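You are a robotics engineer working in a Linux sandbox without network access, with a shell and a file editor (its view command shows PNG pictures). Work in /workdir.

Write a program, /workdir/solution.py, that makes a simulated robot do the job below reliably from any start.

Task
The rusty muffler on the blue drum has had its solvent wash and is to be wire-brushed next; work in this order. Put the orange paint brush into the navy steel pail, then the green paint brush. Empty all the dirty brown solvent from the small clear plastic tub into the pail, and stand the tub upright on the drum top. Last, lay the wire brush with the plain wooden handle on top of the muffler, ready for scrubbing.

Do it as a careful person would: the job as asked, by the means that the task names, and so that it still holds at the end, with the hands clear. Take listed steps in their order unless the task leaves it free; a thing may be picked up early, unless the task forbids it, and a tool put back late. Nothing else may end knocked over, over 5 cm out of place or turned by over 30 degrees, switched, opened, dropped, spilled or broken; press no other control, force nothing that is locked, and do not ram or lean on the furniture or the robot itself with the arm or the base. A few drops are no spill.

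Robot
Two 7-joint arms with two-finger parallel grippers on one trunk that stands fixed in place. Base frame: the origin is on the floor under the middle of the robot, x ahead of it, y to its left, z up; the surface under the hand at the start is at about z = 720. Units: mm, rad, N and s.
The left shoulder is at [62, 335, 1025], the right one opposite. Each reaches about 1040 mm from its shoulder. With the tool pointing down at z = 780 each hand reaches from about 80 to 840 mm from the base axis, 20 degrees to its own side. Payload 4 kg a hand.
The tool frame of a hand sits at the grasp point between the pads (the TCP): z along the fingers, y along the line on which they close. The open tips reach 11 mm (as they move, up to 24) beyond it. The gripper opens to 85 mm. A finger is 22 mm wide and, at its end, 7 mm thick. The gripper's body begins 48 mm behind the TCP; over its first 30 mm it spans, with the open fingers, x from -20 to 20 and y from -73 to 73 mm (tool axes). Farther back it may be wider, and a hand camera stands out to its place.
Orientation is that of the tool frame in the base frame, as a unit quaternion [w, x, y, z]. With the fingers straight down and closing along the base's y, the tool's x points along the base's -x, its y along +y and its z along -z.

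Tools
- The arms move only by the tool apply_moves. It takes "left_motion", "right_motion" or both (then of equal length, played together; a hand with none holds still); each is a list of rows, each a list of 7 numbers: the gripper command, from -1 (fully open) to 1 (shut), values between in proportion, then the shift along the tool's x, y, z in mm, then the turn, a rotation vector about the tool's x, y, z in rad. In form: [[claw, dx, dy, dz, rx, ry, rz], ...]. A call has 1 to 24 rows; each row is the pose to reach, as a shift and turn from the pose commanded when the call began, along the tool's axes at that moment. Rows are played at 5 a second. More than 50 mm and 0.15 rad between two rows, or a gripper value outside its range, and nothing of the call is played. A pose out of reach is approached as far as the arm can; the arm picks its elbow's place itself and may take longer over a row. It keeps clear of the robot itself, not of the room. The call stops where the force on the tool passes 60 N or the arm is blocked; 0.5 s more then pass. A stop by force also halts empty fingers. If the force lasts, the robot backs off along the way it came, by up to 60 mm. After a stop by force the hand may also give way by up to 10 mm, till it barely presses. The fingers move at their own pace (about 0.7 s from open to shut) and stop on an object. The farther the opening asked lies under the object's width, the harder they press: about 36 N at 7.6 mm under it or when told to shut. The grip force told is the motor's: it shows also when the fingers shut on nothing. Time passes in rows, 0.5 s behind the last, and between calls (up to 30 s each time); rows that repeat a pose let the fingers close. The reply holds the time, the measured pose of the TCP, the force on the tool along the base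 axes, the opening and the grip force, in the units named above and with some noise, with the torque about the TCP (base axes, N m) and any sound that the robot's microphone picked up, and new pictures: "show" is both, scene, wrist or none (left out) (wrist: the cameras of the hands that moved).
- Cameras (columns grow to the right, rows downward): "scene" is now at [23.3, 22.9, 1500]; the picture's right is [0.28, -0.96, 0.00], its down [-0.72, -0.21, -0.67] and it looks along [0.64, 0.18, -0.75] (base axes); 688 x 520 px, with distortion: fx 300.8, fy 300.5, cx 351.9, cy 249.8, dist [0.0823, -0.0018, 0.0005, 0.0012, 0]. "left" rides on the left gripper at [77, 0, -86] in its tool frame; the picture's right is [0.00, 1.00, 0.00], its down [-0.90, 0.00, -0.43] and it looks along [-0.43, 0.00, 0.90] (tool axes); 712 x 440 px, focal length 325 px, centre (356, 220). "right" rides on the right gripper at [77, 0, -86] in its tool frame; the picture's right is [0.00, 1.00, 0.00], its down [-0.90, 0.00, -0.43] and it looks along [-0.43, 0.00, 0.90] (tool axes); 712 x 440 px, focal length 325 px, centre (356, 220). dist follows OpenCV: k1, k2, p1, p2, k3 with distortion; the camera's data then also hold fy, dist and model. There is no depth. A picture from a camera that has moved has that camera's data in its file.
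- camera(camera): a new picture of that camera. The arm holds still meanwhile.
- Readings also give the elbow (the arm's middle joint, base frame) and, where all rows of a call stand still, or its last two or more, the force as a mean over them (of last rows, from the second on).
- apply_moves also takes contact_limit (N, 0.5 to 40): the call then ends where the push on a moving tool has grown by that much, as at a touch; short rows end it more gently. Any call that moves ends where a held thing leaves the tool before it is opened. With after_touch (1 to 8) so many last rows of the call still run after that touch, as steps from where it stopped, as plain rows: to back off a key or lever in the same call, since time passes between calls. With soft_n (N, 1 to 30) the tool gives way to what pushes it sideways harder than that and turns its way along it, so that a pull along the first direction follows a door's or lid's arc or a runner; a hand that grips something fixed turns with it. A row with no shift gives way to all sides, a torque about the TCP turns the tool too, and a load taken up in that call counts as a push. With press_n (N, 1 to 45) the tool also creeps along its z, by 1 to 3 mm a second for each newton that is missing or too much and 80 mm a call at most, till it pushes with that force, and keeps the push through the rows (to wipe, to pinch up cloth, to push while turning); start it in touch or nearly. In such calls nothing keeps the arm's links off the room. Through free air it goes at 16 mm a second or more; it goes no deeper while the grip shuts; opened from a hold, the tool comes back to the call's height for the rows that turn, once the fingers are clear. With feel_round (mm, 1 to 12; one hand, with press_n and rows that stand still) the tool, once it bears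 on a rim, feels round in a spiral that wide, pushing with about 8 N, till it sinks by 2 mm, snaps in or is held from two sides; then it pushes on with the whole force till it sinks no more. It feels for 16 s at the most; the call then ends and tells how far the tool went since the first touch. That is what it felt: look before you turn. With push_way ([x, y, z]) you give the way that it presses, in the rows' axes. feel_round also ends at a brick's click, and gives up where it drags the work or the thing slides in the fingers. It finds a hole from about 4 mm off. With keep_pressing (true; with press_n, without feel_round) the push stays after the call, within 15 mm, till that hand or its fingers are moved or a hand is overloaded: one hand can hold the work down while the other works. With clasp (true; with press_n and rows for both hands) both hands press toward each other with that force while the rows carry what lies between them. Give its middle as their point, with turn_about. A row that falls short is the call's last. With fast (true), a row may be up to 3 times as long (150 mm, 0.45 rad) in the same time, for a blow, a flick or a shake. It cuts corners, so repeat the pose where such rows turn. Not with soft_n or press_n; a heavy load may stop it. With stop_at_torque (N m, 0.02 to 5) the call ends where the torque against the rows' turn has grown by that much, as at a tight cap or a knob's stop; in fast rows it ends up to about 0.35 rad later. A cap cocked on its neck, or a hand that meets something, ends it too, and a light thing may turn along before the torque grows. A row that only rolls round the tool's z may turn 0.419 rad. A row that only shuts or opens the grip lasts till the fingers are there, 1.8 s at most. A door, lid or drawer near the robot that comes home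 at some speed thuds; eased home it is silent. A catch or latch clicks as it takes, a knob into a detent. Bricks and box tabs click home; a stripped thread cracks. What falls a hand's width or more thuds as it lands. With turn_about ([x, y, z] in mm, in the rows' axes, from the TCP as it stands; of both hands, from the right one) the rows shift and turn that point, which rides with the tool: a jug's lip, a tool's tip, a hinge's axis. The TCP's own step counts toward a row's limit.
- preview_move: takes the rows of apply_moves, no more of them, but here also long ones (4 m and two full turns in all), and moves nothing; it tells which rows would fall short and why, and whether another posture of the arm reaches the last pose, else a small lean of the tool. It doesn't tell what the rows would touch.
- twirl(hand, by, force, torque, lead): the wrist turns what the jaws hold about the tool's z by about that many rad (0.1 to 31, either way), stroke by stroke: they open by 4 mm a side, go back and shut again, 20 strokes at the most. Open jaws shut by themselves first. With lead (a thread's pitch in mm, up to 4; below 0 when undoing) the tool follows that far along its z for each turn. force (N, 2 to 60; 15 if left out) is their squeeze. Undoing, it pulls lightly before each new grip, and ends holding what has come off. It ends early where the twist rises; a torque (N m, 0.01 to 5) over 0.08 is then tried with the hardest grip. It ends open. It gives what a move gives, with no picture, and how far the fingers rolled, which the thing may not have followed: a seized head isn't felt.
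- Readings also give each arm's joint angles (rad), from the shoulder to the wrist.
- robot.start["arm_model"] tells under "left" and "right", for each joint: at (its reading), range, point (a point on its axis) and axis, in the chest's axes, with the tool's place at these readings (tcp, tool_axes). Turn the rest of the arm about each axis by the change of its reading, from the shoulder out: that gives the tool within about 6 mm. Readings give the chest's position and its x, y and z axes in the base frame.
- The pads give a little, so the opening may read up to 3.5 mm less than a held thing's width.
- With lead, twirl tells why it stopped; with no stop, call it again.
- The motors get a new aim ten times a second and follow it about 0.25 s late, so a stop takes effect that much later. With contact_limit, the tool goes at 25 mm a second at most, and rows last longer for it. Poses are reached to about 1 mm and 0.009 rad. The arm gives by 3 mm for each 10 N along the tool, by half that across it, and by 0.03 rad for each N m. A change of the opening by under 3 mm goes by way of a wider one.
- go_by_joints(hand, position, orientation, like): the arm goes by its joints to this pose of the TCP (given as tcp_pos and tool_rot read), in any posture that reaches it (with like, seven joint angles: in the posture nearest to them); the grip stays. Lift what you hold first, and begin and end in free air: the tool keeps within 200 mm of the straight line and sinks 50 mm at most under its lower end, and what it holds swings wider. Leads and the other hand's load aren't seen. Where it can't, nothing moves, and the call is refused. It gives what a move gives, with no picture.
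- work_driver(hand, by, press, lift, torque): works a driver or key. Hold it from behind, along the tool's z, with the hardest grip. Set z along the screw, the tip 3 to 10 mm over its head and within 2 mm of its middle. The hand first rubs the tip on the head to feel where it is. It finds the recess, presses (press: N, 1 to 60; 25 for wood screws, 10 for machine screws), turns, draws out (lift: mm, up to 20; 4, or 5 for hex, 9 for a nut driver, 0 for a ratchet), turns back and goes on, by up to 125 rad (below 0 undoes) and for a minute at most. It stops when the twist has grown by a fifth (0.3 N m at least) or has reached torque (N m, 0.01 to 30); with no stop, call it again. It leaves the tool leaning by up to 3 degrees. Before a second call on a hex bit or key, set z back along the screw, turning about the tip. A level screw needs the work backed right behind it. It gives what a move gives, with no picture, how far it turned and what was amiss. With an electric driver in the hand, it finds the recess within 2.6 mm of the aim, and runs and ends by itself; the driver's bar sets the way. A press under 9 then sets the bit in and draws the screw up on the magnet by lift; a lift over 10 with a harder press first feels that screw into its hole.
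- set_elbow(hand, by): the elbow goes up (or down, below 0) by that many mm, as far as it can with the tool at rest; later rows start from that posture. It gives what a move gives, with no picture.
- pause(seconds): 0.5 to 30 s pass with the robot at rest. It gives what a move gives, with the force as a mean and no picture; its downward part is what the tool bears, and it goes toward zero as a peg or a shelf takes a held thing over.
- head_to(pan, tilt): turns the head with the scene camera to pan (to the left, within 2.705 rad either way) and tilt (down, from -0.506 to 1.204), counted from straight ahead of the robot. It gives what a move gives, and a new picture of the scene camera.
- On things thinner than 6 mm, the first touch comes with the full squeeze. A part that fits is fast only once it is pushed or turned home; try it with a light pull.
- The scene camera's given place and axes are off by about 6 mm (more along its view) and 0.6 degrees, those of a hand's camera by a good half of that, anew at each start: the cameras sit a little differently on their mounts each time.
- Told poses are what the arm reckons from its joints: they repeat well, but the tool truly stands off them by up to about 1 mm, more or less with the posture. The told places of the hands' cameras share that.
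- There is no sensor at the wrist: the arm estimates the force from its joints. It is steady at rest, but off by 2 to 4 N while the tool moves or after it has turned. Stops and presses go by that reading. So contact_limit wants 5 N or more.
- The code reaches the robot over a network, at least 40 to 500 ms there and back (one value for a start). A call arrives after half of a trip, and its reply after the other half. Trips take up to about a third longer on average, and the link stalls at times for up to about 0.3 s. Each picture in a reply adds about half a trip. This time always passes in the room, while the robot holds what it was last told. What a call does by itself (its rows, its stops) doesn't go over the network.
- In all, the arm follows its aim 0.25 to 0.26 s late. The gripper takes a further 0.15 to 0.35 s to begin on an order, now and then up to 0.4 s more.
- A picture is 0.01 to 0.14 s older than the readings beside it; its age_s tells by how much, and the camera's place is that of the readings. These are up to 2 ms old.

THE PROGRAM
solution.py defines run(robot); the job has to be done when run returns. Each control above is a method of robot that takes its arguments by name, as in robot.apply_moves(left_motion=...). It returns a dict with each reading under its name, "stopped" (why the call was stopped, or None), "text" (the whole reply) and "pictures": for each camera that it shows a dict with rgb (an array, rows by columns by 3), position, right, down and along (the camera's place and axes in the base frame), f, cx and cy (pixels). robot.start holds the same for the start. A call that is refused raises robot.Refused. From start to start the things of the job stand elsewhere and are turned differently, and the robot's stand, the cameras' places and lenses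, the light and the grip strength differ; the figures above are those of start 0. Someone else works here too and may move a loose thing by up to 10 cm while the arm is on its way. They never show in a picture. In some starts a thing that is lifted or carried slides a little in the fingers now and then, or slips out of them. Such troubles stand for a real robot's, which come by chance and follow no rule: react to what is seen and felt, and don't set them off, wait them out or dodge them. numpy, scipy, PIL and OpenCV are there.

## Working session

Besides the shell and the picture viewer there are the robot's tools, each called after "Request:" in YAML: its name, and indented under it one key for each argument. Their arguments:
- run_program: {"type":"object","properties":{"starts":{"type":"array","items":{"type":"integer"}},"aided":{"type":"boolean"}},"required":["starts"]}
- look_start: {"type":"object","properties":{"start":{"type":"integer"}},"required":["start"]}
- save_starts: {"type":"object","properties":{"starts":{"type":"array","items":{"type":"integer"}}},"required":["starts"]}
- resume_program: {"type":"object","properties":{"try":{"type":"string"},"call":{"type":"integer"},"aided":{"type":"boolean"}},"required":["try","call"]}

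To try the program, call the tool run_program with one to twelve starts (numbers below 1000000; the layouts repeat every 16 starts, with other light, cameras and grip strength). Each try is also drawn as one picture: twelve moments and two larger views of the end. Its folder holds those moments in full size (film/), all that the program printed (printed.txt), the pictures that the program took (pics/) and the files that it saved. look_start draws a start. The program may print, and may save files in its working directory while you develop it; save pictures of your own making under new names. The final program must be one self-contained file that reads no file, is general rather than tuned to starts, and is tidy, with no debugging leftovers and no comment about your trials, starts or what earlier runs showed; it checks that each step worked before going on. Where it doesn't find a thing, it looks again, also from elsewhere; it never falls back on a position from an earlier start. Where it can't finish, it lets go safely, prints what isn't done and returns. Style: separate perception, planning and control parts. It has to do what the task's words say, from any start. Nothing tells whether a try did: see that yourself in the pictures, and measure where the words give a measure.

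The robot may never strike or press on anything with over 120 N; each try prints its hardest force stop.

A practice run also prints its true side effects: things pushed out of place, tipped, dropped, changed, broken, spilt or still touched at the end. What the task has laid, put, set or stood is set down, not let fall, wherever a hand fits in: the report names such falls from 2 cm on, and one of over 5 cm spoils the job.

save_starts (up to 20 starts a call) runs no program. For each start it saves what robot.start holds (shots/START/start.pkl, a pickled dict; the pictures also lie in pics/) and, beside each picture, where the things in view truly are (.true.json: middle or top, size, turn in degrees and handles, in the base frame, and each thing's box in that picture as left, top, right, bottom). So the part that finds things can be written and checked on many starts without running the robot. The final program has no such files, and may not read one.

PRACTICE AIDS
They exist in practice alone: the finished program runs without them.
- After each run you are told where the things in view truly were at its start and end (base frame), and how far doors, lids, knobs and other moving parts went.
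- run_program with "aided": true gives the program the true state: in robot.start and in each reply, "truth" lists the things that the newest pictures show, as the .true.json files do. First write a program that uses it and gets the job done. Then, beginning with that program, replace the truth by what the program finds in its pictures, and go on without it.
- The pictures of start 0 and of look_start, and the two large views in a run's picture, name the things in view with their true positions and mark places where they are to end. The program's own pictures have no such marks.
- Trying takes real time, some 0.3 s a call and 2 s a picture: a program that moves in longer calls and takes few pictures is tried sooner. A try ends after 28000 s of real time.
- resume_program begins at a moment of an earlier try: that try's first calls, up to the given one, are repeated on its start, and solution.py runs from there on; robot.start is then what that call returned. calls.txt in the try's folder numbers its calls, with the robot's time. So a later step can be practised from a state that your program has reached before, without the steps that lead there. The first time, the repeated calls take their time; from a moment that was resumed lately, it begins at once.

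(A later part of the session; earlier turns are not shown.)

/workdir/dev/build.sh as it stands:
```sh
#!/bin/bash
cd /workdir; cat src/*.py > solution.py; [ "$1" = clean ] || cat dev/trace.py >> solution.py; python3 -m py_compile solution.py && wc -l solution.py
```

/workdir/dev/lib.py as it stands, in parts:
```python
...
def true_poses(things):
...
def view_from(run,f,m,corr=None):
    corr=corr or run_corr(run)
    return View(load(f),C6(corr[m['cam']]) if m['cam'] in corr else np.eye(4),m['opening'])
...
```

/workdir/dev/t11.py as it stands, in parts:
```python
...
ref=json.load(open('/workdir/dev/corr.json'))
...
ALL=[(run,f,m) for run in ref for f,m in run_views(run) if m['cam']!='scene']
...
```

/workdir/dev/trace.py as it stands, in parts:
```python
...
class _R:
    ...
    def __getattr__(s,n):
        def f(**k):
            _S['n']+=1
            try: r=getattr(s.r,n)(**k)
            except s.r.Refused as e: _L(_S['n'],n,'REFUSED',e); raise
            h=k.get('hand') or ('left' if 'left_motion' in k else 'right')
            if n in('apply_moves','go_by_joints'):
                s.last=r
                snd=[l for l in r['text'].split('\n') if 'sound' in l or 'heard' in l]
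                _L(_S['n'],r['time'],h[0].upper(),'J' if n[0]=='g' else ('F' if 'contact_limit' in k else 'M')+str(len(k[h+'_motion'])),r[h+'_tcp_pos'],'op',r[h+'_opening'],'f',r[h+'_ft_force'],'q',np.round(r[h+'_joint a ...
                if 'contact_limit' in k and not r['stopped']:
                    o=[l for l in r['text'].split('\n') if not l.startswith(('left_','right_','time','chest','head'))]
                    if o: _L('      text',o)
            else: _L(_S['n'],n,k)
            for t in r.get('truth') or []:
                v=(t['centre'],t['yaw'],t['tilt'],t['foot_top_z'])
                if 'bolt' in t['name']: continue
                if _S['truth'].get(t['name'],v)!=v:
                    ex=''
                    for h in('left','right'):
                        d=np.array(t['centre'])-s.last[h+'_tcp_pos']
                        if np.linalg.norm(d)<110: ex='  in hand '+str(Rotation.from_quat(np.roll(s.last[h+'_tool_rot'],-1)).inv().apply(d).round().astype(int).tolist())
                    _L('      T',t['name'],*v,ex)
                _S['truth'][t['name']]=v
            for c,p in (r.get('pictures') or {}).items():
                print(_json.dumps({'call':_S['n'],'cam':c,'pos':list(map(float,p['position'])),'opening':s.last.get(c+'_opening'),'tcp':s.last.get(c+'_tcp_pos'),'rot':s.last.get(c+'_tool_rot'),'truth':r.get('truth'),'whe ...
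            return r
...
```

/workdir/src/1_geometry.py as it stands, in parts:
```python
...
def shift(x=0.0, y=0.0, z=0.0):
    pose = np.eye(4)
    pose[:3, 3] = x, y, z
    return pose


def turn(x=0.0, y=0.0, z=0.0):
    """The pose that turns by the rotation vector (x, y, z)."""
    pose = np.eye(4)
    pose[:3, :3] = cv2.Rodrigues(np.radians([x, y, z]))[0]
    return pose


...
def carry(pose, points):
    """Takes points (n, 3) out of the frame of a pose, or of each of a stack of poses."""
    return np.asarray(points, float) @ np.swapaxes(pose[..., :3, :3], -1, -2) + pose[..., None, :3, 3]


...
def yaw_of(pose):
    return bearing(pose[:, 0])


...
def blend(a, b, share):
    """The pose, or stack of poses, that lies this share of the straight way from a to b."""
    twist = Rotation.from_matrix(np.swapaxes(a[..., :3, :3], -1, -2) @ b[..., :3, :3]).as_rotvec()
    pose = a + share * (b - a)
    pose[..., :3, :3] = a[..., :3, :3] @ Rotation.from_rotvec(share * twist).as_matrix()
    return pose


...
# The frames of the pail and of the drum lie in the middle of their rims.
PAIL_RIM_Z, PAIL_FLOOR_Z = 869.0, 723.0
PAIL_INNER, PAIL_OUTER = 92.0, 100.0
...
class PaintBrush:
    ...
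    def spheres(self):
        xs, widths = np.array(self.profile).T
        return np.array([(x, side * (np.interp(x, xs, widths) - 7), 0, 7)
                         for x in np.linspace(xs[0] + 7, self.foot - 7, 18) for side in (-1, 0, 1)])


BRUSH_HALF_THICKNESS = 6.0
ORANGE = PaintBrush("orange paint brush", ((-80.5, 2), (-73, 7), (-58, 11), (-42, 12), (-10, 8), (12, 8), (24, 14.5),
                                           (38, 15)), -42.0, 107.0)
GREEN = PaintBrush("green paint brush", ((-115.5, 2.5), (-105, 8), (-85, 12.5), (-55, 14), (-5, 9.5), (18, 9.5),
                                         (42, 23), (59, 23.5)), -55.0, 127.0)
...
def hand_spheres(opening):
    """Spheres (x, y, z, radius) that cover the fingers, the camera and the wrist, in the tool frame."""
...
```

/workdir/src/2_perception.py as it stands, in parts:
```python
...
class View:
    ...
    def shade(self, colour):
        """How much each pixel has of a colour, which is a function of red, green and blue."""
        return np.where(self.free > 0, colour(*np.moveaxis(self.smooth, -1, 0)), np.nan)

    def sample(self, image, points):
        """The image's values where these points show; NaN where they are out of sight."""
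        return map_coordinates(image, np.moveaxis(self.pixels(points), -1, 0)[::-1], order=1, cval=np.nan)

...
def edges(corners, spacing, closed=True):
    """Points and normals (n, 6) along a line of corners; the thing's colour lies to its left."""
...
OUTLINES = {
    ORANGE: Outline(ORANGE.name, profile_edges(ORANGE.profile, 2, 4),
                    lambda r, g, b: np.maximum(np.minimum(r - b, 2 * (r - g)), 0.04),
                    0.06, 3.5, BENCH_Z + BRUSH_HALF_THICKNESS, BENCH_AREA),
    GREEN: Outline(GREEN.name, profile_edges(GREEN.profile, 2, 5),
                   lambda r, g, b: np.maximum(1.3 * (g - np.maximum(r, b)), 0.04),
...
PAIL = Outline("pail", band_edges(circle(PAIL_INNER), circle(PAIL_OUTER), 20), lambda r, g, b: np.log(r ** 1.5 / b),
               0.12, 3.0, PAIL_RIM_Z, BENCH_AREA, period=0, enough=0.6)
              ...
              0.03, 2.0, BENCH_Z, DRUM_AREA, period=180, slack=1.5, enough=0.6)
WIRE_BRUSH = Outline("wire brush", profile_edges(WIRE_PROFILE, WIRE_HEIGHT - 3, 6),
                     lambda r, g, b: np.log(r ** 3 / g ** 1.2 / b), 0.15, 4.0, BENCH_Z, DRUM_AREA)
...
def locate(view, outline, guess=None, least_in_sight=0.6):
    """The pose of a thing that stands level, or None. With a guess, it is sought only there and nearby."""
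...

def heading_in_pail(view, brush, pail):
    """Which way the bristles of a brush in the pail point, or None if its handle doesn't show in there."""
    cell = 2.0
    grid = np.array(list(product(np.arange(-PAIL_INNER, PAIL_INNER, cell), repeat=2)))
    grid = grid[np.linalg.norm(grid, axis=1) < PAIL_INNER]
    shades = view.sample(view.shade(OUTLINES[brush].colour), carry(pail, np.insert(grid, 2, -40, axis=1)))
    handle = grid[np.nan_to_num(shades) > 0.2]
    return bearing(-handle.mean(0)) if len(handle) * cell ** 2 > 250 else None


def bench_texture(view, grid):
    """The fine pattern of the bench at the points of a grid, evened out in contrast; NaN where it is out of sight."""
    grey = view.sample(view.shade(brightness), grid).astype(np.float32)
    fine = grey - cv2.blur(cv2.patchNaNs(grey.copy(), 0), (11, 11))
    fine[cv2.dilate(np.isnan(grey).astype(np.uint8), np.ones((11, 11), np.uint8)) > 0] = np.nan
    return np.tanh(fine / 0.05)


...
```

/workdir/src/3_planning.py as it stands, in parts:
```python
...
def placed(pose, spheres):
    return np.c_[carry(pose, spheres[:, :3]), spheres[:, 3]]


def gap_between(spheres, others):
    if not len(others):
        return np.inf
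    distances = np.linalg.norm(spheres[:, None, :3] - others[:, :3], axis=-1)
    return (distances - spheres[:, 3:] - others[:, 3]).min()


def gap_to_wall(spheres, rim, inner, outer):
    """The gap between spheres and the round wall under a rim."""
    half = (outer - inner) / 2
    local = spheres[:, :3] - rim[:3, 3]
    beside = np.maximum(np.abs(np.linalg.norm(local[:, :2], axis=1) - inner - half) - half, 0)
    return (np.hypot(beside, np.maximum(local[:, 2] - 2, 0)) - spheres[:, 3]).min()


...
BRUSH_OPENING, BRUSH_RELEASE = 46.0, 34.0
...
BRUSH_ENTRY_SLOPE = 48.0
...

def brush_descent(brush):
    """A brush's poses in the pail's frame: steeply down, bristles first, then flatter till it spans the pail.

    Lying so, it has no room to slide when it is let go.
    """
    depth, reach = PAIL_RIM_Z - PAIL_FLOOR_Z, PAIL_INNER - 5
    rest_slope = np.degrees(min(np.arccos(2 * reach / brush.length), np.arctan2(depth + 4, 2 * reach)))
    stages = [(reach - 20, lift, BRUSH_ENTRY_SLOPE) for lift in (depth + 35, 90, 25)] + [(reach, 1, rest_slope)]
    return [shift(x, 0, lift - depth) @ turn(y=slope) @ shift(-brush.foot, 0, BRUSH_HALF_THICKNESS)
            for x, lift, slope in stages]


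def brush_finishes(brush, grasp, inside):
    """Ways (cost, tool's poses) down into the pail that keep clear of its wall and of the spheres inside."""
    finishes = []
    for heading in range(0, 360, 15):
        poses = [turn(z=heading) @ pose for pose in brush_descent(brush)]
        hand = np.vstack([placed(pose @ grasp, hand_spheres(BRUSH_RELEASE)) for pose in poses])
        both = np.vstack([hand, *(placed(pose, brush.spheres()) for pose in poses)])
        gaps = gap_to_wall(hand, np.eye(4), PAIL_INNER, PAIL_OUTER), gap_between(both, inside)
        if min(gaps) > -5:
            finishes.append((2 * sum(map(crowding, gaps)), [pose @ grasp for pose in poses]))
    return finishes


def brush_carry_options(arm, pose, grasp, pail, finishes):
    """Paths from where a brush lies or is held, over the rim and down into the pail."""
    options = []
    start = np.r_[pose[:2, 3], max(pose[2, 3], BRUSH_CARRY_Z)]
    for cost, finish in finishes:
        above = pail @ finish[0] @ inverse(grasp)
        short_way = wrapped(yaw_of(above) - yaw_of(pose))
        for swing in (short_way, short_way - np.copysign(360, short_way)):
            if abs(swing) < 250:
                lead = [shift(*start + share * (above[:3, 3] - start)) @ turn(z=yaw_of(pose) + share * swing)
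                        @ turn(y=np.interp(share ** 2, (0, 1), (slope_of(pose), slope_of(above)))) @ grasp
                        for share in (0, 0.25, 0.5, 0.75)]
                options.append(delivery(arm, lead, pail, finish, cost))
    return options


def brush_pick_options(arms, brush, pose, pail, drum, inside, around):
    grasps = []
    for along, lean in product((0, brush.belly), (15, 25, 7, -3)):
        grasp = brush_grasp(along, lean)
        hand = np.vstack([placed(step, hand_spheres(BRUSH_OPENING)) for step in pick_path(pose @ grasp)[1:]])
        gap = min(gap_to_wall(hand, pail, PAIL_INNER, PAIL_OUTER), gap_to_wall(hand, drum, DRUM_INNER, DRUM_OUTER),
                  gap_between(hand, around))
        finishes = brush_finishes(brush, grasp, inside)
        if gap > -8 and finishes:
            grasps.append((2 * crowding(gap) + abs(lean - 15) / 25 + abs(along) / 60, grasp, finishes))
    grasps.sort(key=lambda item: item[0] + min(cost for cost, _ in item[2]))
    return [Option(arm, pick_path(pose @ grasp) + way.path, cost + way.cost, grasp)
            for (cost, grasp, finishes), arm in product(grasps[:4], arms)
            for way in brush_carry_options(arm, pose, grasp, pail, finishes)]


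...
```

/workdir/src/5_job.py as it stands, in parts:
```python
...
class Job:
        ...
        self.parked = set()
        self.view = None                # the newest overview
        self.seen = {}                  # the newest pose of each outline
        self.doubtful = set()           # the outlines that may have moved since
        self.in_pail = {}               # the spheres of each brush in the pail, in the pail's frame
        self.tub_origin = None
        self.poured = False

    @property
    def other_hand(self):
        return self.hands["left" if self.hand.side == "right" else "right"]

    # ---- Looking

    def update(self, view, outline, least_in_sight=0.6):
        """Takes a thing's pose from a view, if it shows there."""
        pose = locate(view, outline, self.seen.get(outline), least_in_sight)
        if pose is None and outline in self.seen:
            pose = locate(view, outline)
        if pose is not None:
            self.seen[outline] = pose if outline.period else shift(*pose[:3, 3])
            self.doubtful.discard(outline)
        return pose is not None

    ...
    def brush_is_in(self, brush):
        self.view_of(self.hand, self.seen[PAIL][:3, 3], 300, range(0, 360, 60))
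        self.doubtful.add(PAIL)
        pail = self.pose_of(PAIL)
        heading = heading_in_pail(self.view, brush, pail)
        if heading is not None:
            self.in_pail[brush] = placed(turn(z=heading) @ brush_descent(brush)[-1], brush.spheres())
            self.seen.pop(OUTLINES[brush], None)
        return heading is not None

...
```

```bash
cd /workdir; grep -h heading_in runs/008_start{1,3,4,5}/log.txt | grep -v None; python3 - <<'E'
p='src/2_perception.py'; s=open(p).read()
i=s.index('def heading_in_pail');j=s.index('def bench_texture')
s=s[:i]+'''def heading_in_pail(view, brush, pail):
    """Which way the bristles of a brush in the pail point, or None if its handle doesn't show in there."""
    coloured = (np.nan_to_num(view.shade(OUTLINES[brush].colour)) > 0.13).astype(float)
    cell = 2.0
    grid = np.array([(x, y, -30) for x, y in product(np.arange(-PAIL_INNER, PAIL_INNER, cell), repeat=2)
                     if np.hypot(x, y) < PAIL_INNER - 8])
    if np.nansum(view.sample(coloured, carry(pail, grid))) * cell ** 2 < 350:
        return None
    handle = carry(brush.rest(), OUTLINES[brush].edges[:, :3] * [1, 0.5, 0])
    return max(range(0, 360, 3),
               key=lambda heading: np.nansum(view.sample(coloured, carry(pail @ turn(z=heading), handle))))


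'''+s[j:]
s=s.replace("WIRE_HEIGHT - 3, 6)","WIRE_HEIGHT - 6, 6)")
open(p,'w').write(s)
p='src/1_geometry.py'; s=open(p).read()
s=s.replace('''    @property
    def length(self):
        return self.foot - self.profile[0][0]

''','''    def over_floor(self, off_wall, lift, slope):
        """Its pose in the pail's frame, with the bristles' end this far off the wall and the floor."""
        return (shift(PAIL_INNER - off_wall, 0, lift - PAIL_DEPTH) @ turn(y=slope)
                @ shift(-self.foot, 0, BRUSH_HALF_THICKNESS))

    def rest(self):
        """Its pose when it spans the pail, with the handle on the wall or the rim. There it has no room to slide."""
        play = 5
        span = 2 * (PAIL_INNER - play)
        slope = min(np.arccos(span / (self.foot - self.profile[0][0])), np.arctan2(PAIL_DEPTH + 4, span))
        return self.over_floor(play, 1, np.degrees(slope))

''').replace("PAIL_RIM_Z, PAIL_FLOOR_Z = 869.0, 723.0","PAIL_RIM_Z, PAIL_DEPTH = 869.0, 147.0")
open(p,'w').write(s)
p='src/3_planning.py'; s=open(p).read()
i=s.index('def brush_descent');j=s.index('def brush_carry_options')
s=s[:i]+'''def brush_finishes(brush, grasp, inside):
    """Ways (cost, tool's poses) into the pail: steeply down, bristles first, then flatter till the brush spans it.

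    They keep clear of the wall and of the spheres inside; all is in the pail's frame.
    """
    descent = [brush.over_floor(25, lift, BRUSH_ENTRY_SLOPE) for lift in (PAIL_DEPTH + 35, 90, 25)] + [brush.rest()]
    swept = descent + [blend(a, b, 0.5) for a, b in zip(descent[1:], descent[2:])]
    hand = np.vstack([placed(pose @ grasp, hand_spheres(BRUSH_RELEASE)) for pose in swept])
    both = np.vstack([hand, *(placed(pose, brush.spheres()) for pose in swept)])
    finishes = []
    for heading in range(0, 360, 15):
        gaps = gap_to_wall(hand, np.eye(4), PAIL_INNER, PAIL_OUTER), gap_between(placed(turn(z=heading), both), inside)
        if min(gaps) > 0:
            finishes.append((3 * sum(map(crowding, gaps)), [turn(z=heading) @ pose @ grasp for pose in descent]))
    return finishes


'''+s[j:]
open(p,'w').write(s)
p='src/5_job.py'; s=open(p).read()
s=s.replace("brush_descent(brush)[-1]","brush.rest()").replace("def update(self, view, outline, least_in_sight=0.6)","def update(self, view, outline, least_in_sight=0.75)").replace("            pose = locate(view, outline)\n","            pose = locate(view, outline, None, 0.75)\n")
open(p,'w').write(s)
p='dev/trace.py'; s=open(p).read()
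s=s.replace("'chest','head'))]","'chest','head')) and 'joints allow' not in l]")
open(p,'w').write(s)
E
cat > dev/t16.py <<'E'
from t11 import *
for run,f,m in ALL:
    if 'brush_is_in' in m['where'] and 'pose_of' not in m['where']:
        v=view_from(run,f,m,ref[run]);tr=true_poses(m['truth'])
        print(run[4:],[(heading_in_pail(v,b,tr[PAIL]),round(yaw_of(tr[OUTLINES[b]])%360) if OUTLINES[b] in tr and tr[OUTLINES[b]][2,3]>735 else None) for b in (ORANGE,GREEN)])
E
python3 dev/t16.py | uniq -c; python3 dev/t7.py | grep -E "gr|or"; dev/build.sh
```

```text
   > heading_in_pail -74.6167786791504 0.0s
   > heading_in_pail -9.130540302427253 0.0s
   > heading_in_pail -59.81303569051433 0.0s
   > heading_in_pail -62.84710790629271 0.0s
   > heading_in_pail 59.58138191324714 0.0s
   > heading_in_pail 130.55735322193271 0.0s
      1 start1 [(282, 284), (None, None)]
      1 start1 [(282, 284), (348, 346)]
      1 start2 [(None, None), (None, None)]
      3 start3 [(300, 299), (None, None)]
      1 start4 [(None, None), (None, None)]
      1 start4 [(303, 302), (None, None)]
      6 start4 [(306, 302), (None, None)]
      1 start5 [(None, None), (None, None)]
      1 start5 [(267, 271), (None, None)]
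      1 start5 [(255, 265), (123, 127)]
      6 start6 [(None, None), (None, None)]
   or 264 left 1.21+0.41 [ 0.4  0.6 -0.1  1.1 -0.   1.4 -2. ] [550.   44.4 745.7] 7 120 0.6s
   gr 160 right 0.69+0.90 [ 0.5  0.8 -0.5  0.9  0.4  1.8 -0. ] [421.1 -15.2 746.5] 15 45 0.5s
   or 264 right 1.21+0.21 [ 0.1  0.5 -0.3  1.3 -0.   1.4 -1.6] [ 524.1 -167.8  745.7] 7 90 0.5s
   gr 136 left 0.79+1.28 [ 1.3  0.3  0.6  1.7 -0.3  1.1 -2.3] [338.1 -76.1 746.5] 15 165 0.4s
   or 264 left 1.21+0.33 [ 0.2  0.4 -0.2  1.4 -0.   1.3 -2. ] [500.   94.4 745.7] 7 120 0.6s
   gr 160 left 1.19+0.96 [ 0.8  0.5  0.5  1.5 -0.6  1.5 -0.9] [359.7   0.9 746.9] 25 -165 0.5s
   or 264 left 1.21+0.15 [ 0.2  0.4 -0.2  1.4 -0.   1.3 -2. ] [500.   94.4 745.7] 7 105 0.6s
   gr 152 left 1.14+0.67 [-0.2  0.9 -1.5  1.4  0.5  1.5 -1.9] [359.7   0.9 746.9] 25 30 0.4s
   or 264 right 1.21+0.35 [0.8 0.8 0.1 0.7 0.  1.7 0.8] [500.   44.4 745.7] 7 150 0.6s
   gr 136 right 0.64+0.79 [ 0.6  0.3 -0.6  1.7  0.4  1.3  1.4] [338.7 -31.7 746.5] 15 75 0.3s
   or 264 right 1.21+0.44 [0.8 0.8 0.1 0.7 0.  1.7 0.8] [500.   44.4 745.7] 7 165 0.6s
   gr 34 right 4.79+0.42 [ 0.2  0.4 -1.   1.6  0.5  1.3  1.5] [341.7 -32.8 745.7] 7 105 0.2s
1380 solution.py
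```

```bash
cd /workdir; sed -i 's|abs(lean - 15) / 25 + abs(along) / 60|abs(lean - 15) / 25 + abs(along) / 30|' src/3_planning.py; python3 dev/t7.py | grep -E " or" | head -2; dev/build.sh
```

```text
   or 264 left 1.50+0.29 [ 0.5  0.6 -0.1  1.  -0.1  1.4 -2.1] [550.    2.4 745.7] 7 120 0.6s
   or 264 right 1.50+0.22 [ 0.2  0.5 -0.3  1.3 -0.   1.4 -1.7] [ 511.8 -127.6  745.7] 7 105 0.5s
1380 solution.py
```

Request:
run_program:
  starts: [1,2,3,4,5,6,7,8,9,10,11,12]
  aided: true

```text
start 1: the program ran to its end; ended at 329 s after 149 calls; force stops 0; side effects: none; picture: runs/009_start1/film.png
truly, at the start (base frame, mm): orange paint brush middle [473.0, -37.0, 726.0], turned -82.0 degrees; navy steel pail middle [347.0, 379.0, 795.0], turned 13.0 degrees; green paint brush middle [400.0, -22.0, 726.0], turned -90.0 degrees; clear plastic tub middle [876.0, -115.0, 749.0], turned -89.0 degrees; wooden wire brush middle [707.0, -110.0, 738.0], turned 62.0 degrees; rusty muffler middle [869.0, 136.0, 767.0], turned -66.0 degrees
truly, at the end (base frame, mm): orange paint brush middle [347.0, 379.0, 753.0], turned -90.0 degrees; navy steel pail middle [347.0, 379.0, 795.0], turned 13.0 degrees; green paint brush middle [342.0, 379.0, 804.0], turned -15.0 degrees; clear plastic tub middle [896.0, -103.0, 749.0], turned -89.0 degrees; wooden wire brush middle [854.0, 65.0, 804.0], turned 52.0 degrees; rusty muffler middle [869.0, 136.0, 767.0], turned -66.0 degrees; dirty old bolt middle [858.0, 338.0, 727.0], turned -70.0 degrees
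Trying again: the green paint brush isn't where it was.
Done.

start 2: the program ran to its end; ended at 369 s after 147 calls; force stops 0; side effects: none; picture: runs/009_start2/film.png
truly, at the start (base frame, mm): orange paint brush middle [507.0, -112.0, 726.0], turned 107.0 degrees; navy steel pail middle [372.0, 306.0, 795.0], turned 171.0 degrees; green paint brush middle [340.0, -88.0, 726.0], turned -81.0 degrees; clear plastic tub middle [876.0, -165.0, 749.0], turned -89.0 degrees; wooden wire brush middle [707.0, -160.0, 738.0], turned 62.0 degrees; rusty muffler middle [869.0, 86.0, 767.0], turned -66.0 degrees
truly, at the end (base frame, mm): orange paint brush middle [375.0, 308.0, 752.0], turned -75.0 degrees; navy steel pail middle [372.0, 305.0, 795.0], turned 171.0 degrees; green paint brush middle [376.0, 309.0, 804.0], turned -151.0 degrees; clear plastic tub middle [897.0, -155.0, 749.0], turned -89.0 degrees; wooden wire brush middle [856.0, 16.0, 804.0], turned 53.0 degrees; rusty muffler middle [869.0, 86.0, 767.0], turned -66.0 degrees; dirty old bolt middle [858.0, 288.0, 727.0], turned -70.0 degrees
Trying again: the wire brush isn't where it was.
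Done.

start 3: the program ran to its end; ended at 476 s after 185 calls; force stops 0; side effects: none; picture: runs/009_start3/film.png
truly, at the start (base frame, mm): orange paint brush middle [500.0, 36.0, 726.0], turned -90.0 degrees; navy steel pail middle [412.0, 428.0, 795.0], turned 163.0 degrees; green paint brush middle [348.0, -10.0, 726.0], turned -137.0 degrees; clear plastic tub middle [876.0, -65.0, 749.0], turned -89.0 degrees; wooden wire brush middle [707.0, -60.0, 738.0], turned 62.0 degrees; rusty muffler middle [869.0, 186.0, 767.0], turned -66.0 degrees
truly, at the end (base frame, mm): orange paint brush middle [411.0, 432.0, 751.0], turned -61.0 degrees; navy steel pail middle [411.0, 430.0, 795.0], turned 163.0 degrees; green paint brush middle [406.0, 430.0, 804.0], turned 15.0 degrees; clear plastic tub middle [885.0, -43.0, 749.0], turned -89.0 degrees; wooden wire brush middle [857.0, 116.0, 804.0], turned 53.0 degrees; rusty muffler middle [869.0, 186.0, 767.0], turned -66.0 degrees; dirty old bolt middle [858.0, 388.0, 727.0], turned -70.0 degrees
Trying again: the orange paint brush isn't where it was.
Trying again: it slipped out of the fingers.
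Done.

start 4: the program ran to its end; ended at 365 s after 152 calls; force stops 0; side effects: orange paint brush was let fall 3 cm into its place; picture: runs/009_start4/film.png
truly, at the start (base frame, mm): orange paint brush middle [476.0, 82.0, 726.0], turned -93.0 degrees; navy steel pail middle [376.0, 344.0, 795.0], turned 104.0 degrees; green paint brush middle [352.0, -29.0, 726.0], turned -104.0 degrees; clear plastic tub middle [876.0, -65.0, 749.0], turned -89.0 degrees; wooden wire brush middle [707.0, -60.0, 738.0], turned 62.0 degrees; rusty muffler middle [869.0, 186.0, 767.0], turned -66.0 degrees
truly, at the end (base frame, mm): orange paint brush middle [371.0, 346.0, 753.0], turned -43.0 degrees; navy steel pail middle [373.0, 348.0, 795.0], turned 103.0 degrees; green paint brush middle [376.0, 353.0, 804.0], turned -120.0 degrees; clear plastic tub middle [898.0, -54.0, 749.0], turned -89.0 degrees; wooden wire brush middle [857.0, 119.0, 804.0], turned 53.0 degrees; rusty muffler middle [869.0, 186.0, 767.0], turned -66.0 degrees; dirty old bolt middle [858.0, 388.0, 727.0], turned -70.0 degrees
Trying again: the wire brush isn't where it was.
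Done.

start 5: the program ran to its end; ended at 359 s after 157 calls; force stops 0; side effects: wooden wire brush was let fall 2 cm into its place; picture: runs/009_start5/film.png
truly, at the start (base frame, mm): orange paint brush middle [517.0, -15.0, 726.0], turned -107.0 degrees; navy steel pail middle [466.0, 328.0, 795.0], turned -33.0 degrees; green paint brush middle [416.0, -83.0, 726.0], turned -99.0 degrees; clear plastic tub middle [926.0, -115.0, 749.0], turned -89.0 degrees; wooden wire brush middle [757.0, -110.0, 738.0], turned 62.0 degrees; rusty muffler middle [919.0, 136.0, 767.0], turned -66.0 degrees
truly, at the end (base frame, mm): orange paint brush middle [466.0, 331.0, 753.0], turned -89.0 degrees; navy steel pail middle [467.0, 331.0, 795.0], turned -33.0 degrees; green paint brush middle [473.0, 331.0, 804.0], turned -165.0 degrees; clear plastic tub middle [945.0, -106.0, 749.0], turned -89.0 degrees; wooden wire brush middle [760.0, -128.0, 752.0], turned 46.0 degrees; rusty muffler middle [919.0, 136.0, 767.0], turned -66.0 degrees
Trying again: it slipped out of the fingers.
Stopped: the wire brush can't be found. Not done: lay the wire brush on the muffler.

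start 6: the program ran to its end; ended at 401 s after 168 calls; force stops 0; side effects: orange paint brush was let fall 4 cm into its place; picture: runs/009_start6/film.png
truly, at the start (base frame, mm): orange paint brush middle [550.0, 67.0, 726.0], turned 78.0 degrees; navy steel pail middle [435.0, 330.0, 795.0], turned -118.0 degrees; green paint brush middle [453.0, -78.0, 726.0], turned -86.0 degrees; clear plastic tub middle [926.0, -115.0, 749.0], turned -89.0 degrees; wooden wire brush middle [757.0, -110.0, 738.0], turned 62.0 degrees; rusty muffler middle [919.0, 136.0, 767.0], turned -66.0 degrees
truly, at the end (base frame, mm): orange paint brush middle [433.0, 327.0, 753.0], turned 75.0 degrees; navy steel pail middle [435.0, 327.0, 795.0], turned -118.0 degrees; green paint brush middle [430.0, 327.0, 804.0], turned -15.0 degrees; clear plastic tub middle [942.0, -93.0, 749.0], turned -90.0 degrees; wooden wire brush middle [900.0, 68.0, 804.0], turned 43.0 degrees; rusty muffler middle [919.0, 136.0, 767.0], turned -66.0 degrees; dirty old bolt middle [908.0, 338.0, 727.0], turned -70.0 degrees; dirty old bolt middle [938.0, 367.0, 727.0], turned -8.0 degrees
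Trying again: the wire brush isn't where it was.
Trying again: the wire brush isn't where it was.
Done.

start 7: the program ran to its end; ended at 350 s after 143 calls; force stops 0; side effects: none; picture: runs/009_start7/film.png
truly, at the start (base frame, mm): orange paint brush middle [312.0, -40.0, 726.0], turned 90.0 degrees; navy steel pail middle [383.0, 301.0, 795.0], turned -80.0 degrees; green paint brush middle [451.0, -60.0, 726.0], turned 70.0 degrees; clear plastic tub middle [876.0, -115.0, 749.0], turned -89.0 degrees; wooden wire brush middle [707.0, -110.0, 738.0], turned 62.0 degrees; rusty muffler middle [869.0, 136.0, 767.0], turned -66.0 degrees
truly, at the end (base frame, mm): orange paint brush middle [378.0, 301.0, 753.0], turned 57.0 degrees; navy steel pail middle [383.0, 301.0, 795.0], turned -81.0 degrees; green paint brush middle [380.0, 305.0, 804.0], turned -46.0 degrees; clear plastic tub middle [897.0, -106.0, 749.0], turned -89.0 degrees; wooden wire brush middle [857.0, 66.0, 804.0], turned 52.0 degrees; rusty muffler middle [869.0, 136.0, 767.0], turned -66.0 degrees; dirty old bolt middle [858.0, 338.0, 727.0], turned -70.0 degrees
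Done.

start 8: the program ran to its end; ended at 357 s after 151 calls; force stops 0; side effects: none; picture: runs/009_start8/film.png
truly, at the start (base frame, mm): orange paint brush middle [516.0, 45.0, 726.0], turned -94.0 degrees; navy steel pail middle [413.0, 348.0, 795.0], turned -75.0 degrees; green paint brush middle [400.0, -22.0, 726.0], turned -90.0 degrees; clear plastic tub middle [876.0, -115.0, 749.0], turned -89.0 degrees; wooden wire brush middle [707.0, -110.0, 738.0], turned 62.0 degrees; rusty muffler middle [869.0, 136.0, 767.0], turned -66.0 degrees
truly, at the end (base frame, mm): orange paint brush middle [413.0, 349.0, 751.0], turned -75.0 degrees; navy steel pail middle [413.0, 348.0, 795.0], turned -75.0 degrees; green paint brush middle [416.0, 352.0, 804.0], turned -151.0 degrees; clear plastic tub middle [896.0, -106.0, 749.0], turned -89.0 degrees; wooden wire brush middle [855.0, 67.0, 804.0], turned 53.0 degrees; rusty muffler middle [869.0, 136.0, 767.0], turned -66.0 degrees; dirty old bolt middle [858.0, 338.0, 727.0], turned -70.0 degrees
Trying again: the orange paint brush isn't where it was.
Done.

start 9: the program ran to its end; ended at 370 s after 163 calls; force stops 0; side effects: none; picture: runs/009_start9/film.png
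truly, at the start (base frame, mm): orange paint brush middle [523.0, -56.0, 726.0], turned 74.0 degrees; navy steel pail middle [418.0, 276.0, 795.0], turned -105.0 degrees; green paint brush middle [395.0, -72.0, 726.0], turned -101.0 degrees; clear plastic tub middle [926.0, -115.0, 749.0], turned -89.0 degrees; wooden wire brush middle [757.0, -110.0, 738.0], turned 62.0 degrees; rusty muffler middle [919.0, 136.0, 767.0], turned -66.0 degrees
truly, at the end (base frame, mm): orange paint brush middle [420.0, 277.0, 753.0], turned -90.0 degrees; navy steel pail middle [418.0, 276.0, 795.0], turned -105.0 degrees; green paint brush middle [423.0, 276.0, 804.0], turned -166.0 degrees; clear plastic tub middle [958.0, -104.0, 749.0], turned -89.0 degrees; wooden wire brush middle [900.0, 69.0, 804.0], turned 43.0 degrees; rusty muffler middle [919.0, 136.0, 767.0], turned -66.0 degrees; dirty old bolt middle [908.0, 338.0, 727.0], turned -70.0 degrees; dirty old bolt middle [938.0, 367.0, 727.0], turned -8.0 degrees
Trying again: the green paint brush isn't where it was.
Trying again: the wire brush isn't where it was.
Done.

start 10: the program ran to its end; ended at 409 s after 175 calls; force stops 0; side effects: none; picture: runs/009_start10/film.png
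truly, at the start (base frame, mm): orange paint brush middle [550.0, -14.0, 726.0], turned -90.0 degrees; navy steel pail middle [448.0, 253.0, 795.0], turned 94.0 degrees; green paint brush middle [415.0, -74.0, 726.0], turned -124.0 degrees; clear plastic tub middle [926.0, -115.0, 749.0], turned -89.0 degrees; wooden wire brush middle [757.0, -110.0, 738.0], turned 62.0 degrees; rusty muffler middle [919.0, 136.0, 767.0], turned -66.0 degrees
truly, at the end (base frame, mm): orange paint brush middle [445.0, 252.0, 752.0], turned -88.0 degrees; navy steel pail middle [448.0, 250.0, 795.0], turned 94.0 degrees; green paint brush middle [453.0, 250.0, 804.0], turned -167.0 degrees; clear plastic tub middle [949.0, -104.0, 749.0], turned -90.0 degrees; wooden wire brush middle [902.0, 71.0, 804.0], turned 43.0 degrees; rusty muffler middle [919.0, 136.0, 767.0], turned -66.0 degrees; dirty old bolt middle [908.0, 338.0, 727.0], turned -70.0 degrees; dirty old bolt middle [938.0, 367.0, 727.0], turned -8.0 degrees
Trying again: it slipped out of the fingers.
Trying again: the wire brush isn't where it was.
Done.

start 11: the program ran to its end; ended at 428 s after 156 calls; force stops 0; side effects: none; picture: runs/009_start11/film.png
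truly, at the start (base frame, mm): orange paint brush middle [500.0, -14.0, 726.0], turned -90.0 degrees; navy steel pail middle [347.0, 184.0, 795.0], turned 94.0 degrees; green paint brush middle [350.0, -36.0, 726.0], turned -21.0 degrees; clear plastic tub middle [876.0, -114.0, 749.0], turned -89.0 degrees; wooden wire brush middle [707.0, -110.0, 738.0], turned 62.0 degrees; rusty muffler middle [869.0, 136.0, 767.0], turned -66.0 degrees
truly, at the end (base frame, mm): orange paint brush middle [343.0, 183.0, 752.0], turned -43.0 degrees; navy steel pail middle [347.0, 185.0, 795.0], turned 94.0 degrees; green paint brush middle [341.0, 183.0, 804.0], turned 31.0 degrees; clear plastic tub middle [897.0, -105.0, 749.0], turned -88.0 degrees; wooden wire brush middle [853.0, 64.0, 804.0], turned 53.0 degrees; rusty muffler middle [869.0, 136.0, 767.0], turned -66.0 degrees; dirty old bolt middle [858.0, 338.0, 727.0], turned -70.0 degrees
Trying again: it slipped out of the fingers.
Done.

start 12: the program ran to its end; ended at 310 s after 132 calls; force stops 0; side effects: none; picture: runs/009_start12/film.png
truly, at the start (base frame, mm): orange paint brush middle [500.0, -14.0, 726.0], turned -90.0 degrees; navy steel pail middle [405.0, 245.0, 795.0], turned 46.0 degrees; green paint brush middle [350.0, -83.0, 726.0], turned 28.0 degrees; clear plastic tub middle [876.0, -115.0, 749.0], turned -89.0 degrees; wooden wire brush middle [707.0, -110.0, 738.0], turned 62.0 degrees; rusty muffler middle [869.0, 136.0, 767.0], turned -66.0 degrees
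truly, at the end (base frame, mm): orange paint brush middle [408.0, 246.0, 753.0], turned -62.0 degrees; navy steel pail middle [406.0, 244.0, 795.0], turned 46.0 degrees; green paint brush middle [402.0, 242.0, 804.0], turned 15.0 degrees; clear plastic tub middle [896.0, -103.0, 749.0], turned -88.0 degrees; wooden wire brush middle [855.0, 65.0, 804.0], turned 52.0 degrees; rusty muffler middle [869.0, 136.0, 767.0], turned -66.0 degrees; dirty old bolt middle [858.0, 338.0, 727.0], turned -70.0 degrees
Done.
```

```bash
cd /workdir && ls && ls runs | tail -20 && wc -l src/*.py && cat dev/build.sh dev/lg.sh
```

```text
__pycache__
dev
pics
runs
shots
solution.py
src
start0
006_start7
007_start0
008_start1
008_start2
008_start3
008_start4
008_start5
008_start6
009_start1
009_start10
009_start11
009_start12
009_start2
009_start3
009_start4
009_start5
009_start6
009_start7
009_start8
009_start9
  177 src/1_geometry.py
  272 src/2_perception.py
  392 src/3_planning.py
  154 src/4_control.py
  327 src/5_job.py
 1322 total
#!/bin/bash
cd /workdir; cat src/*.py > solution.py; [ "$1" = clean ] || cat dev/trace.py >> solution.py; python3 -m py_compile solution.py && wc -l solution.py
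#!/bin/bash
# lg.sh run pattern before after
grep -B${3:-10} -A${4:-5} -m${5:-1} -E "$2" /workdir/runs/$1/log.txt | sed 's/ q \[[^]]*\]//; s/ paint brush//; s/\.0\b//g; s/^ *//; s/stopped in row/row/' | grep -v "^[0-9]* camera" | cut -c1-170
```

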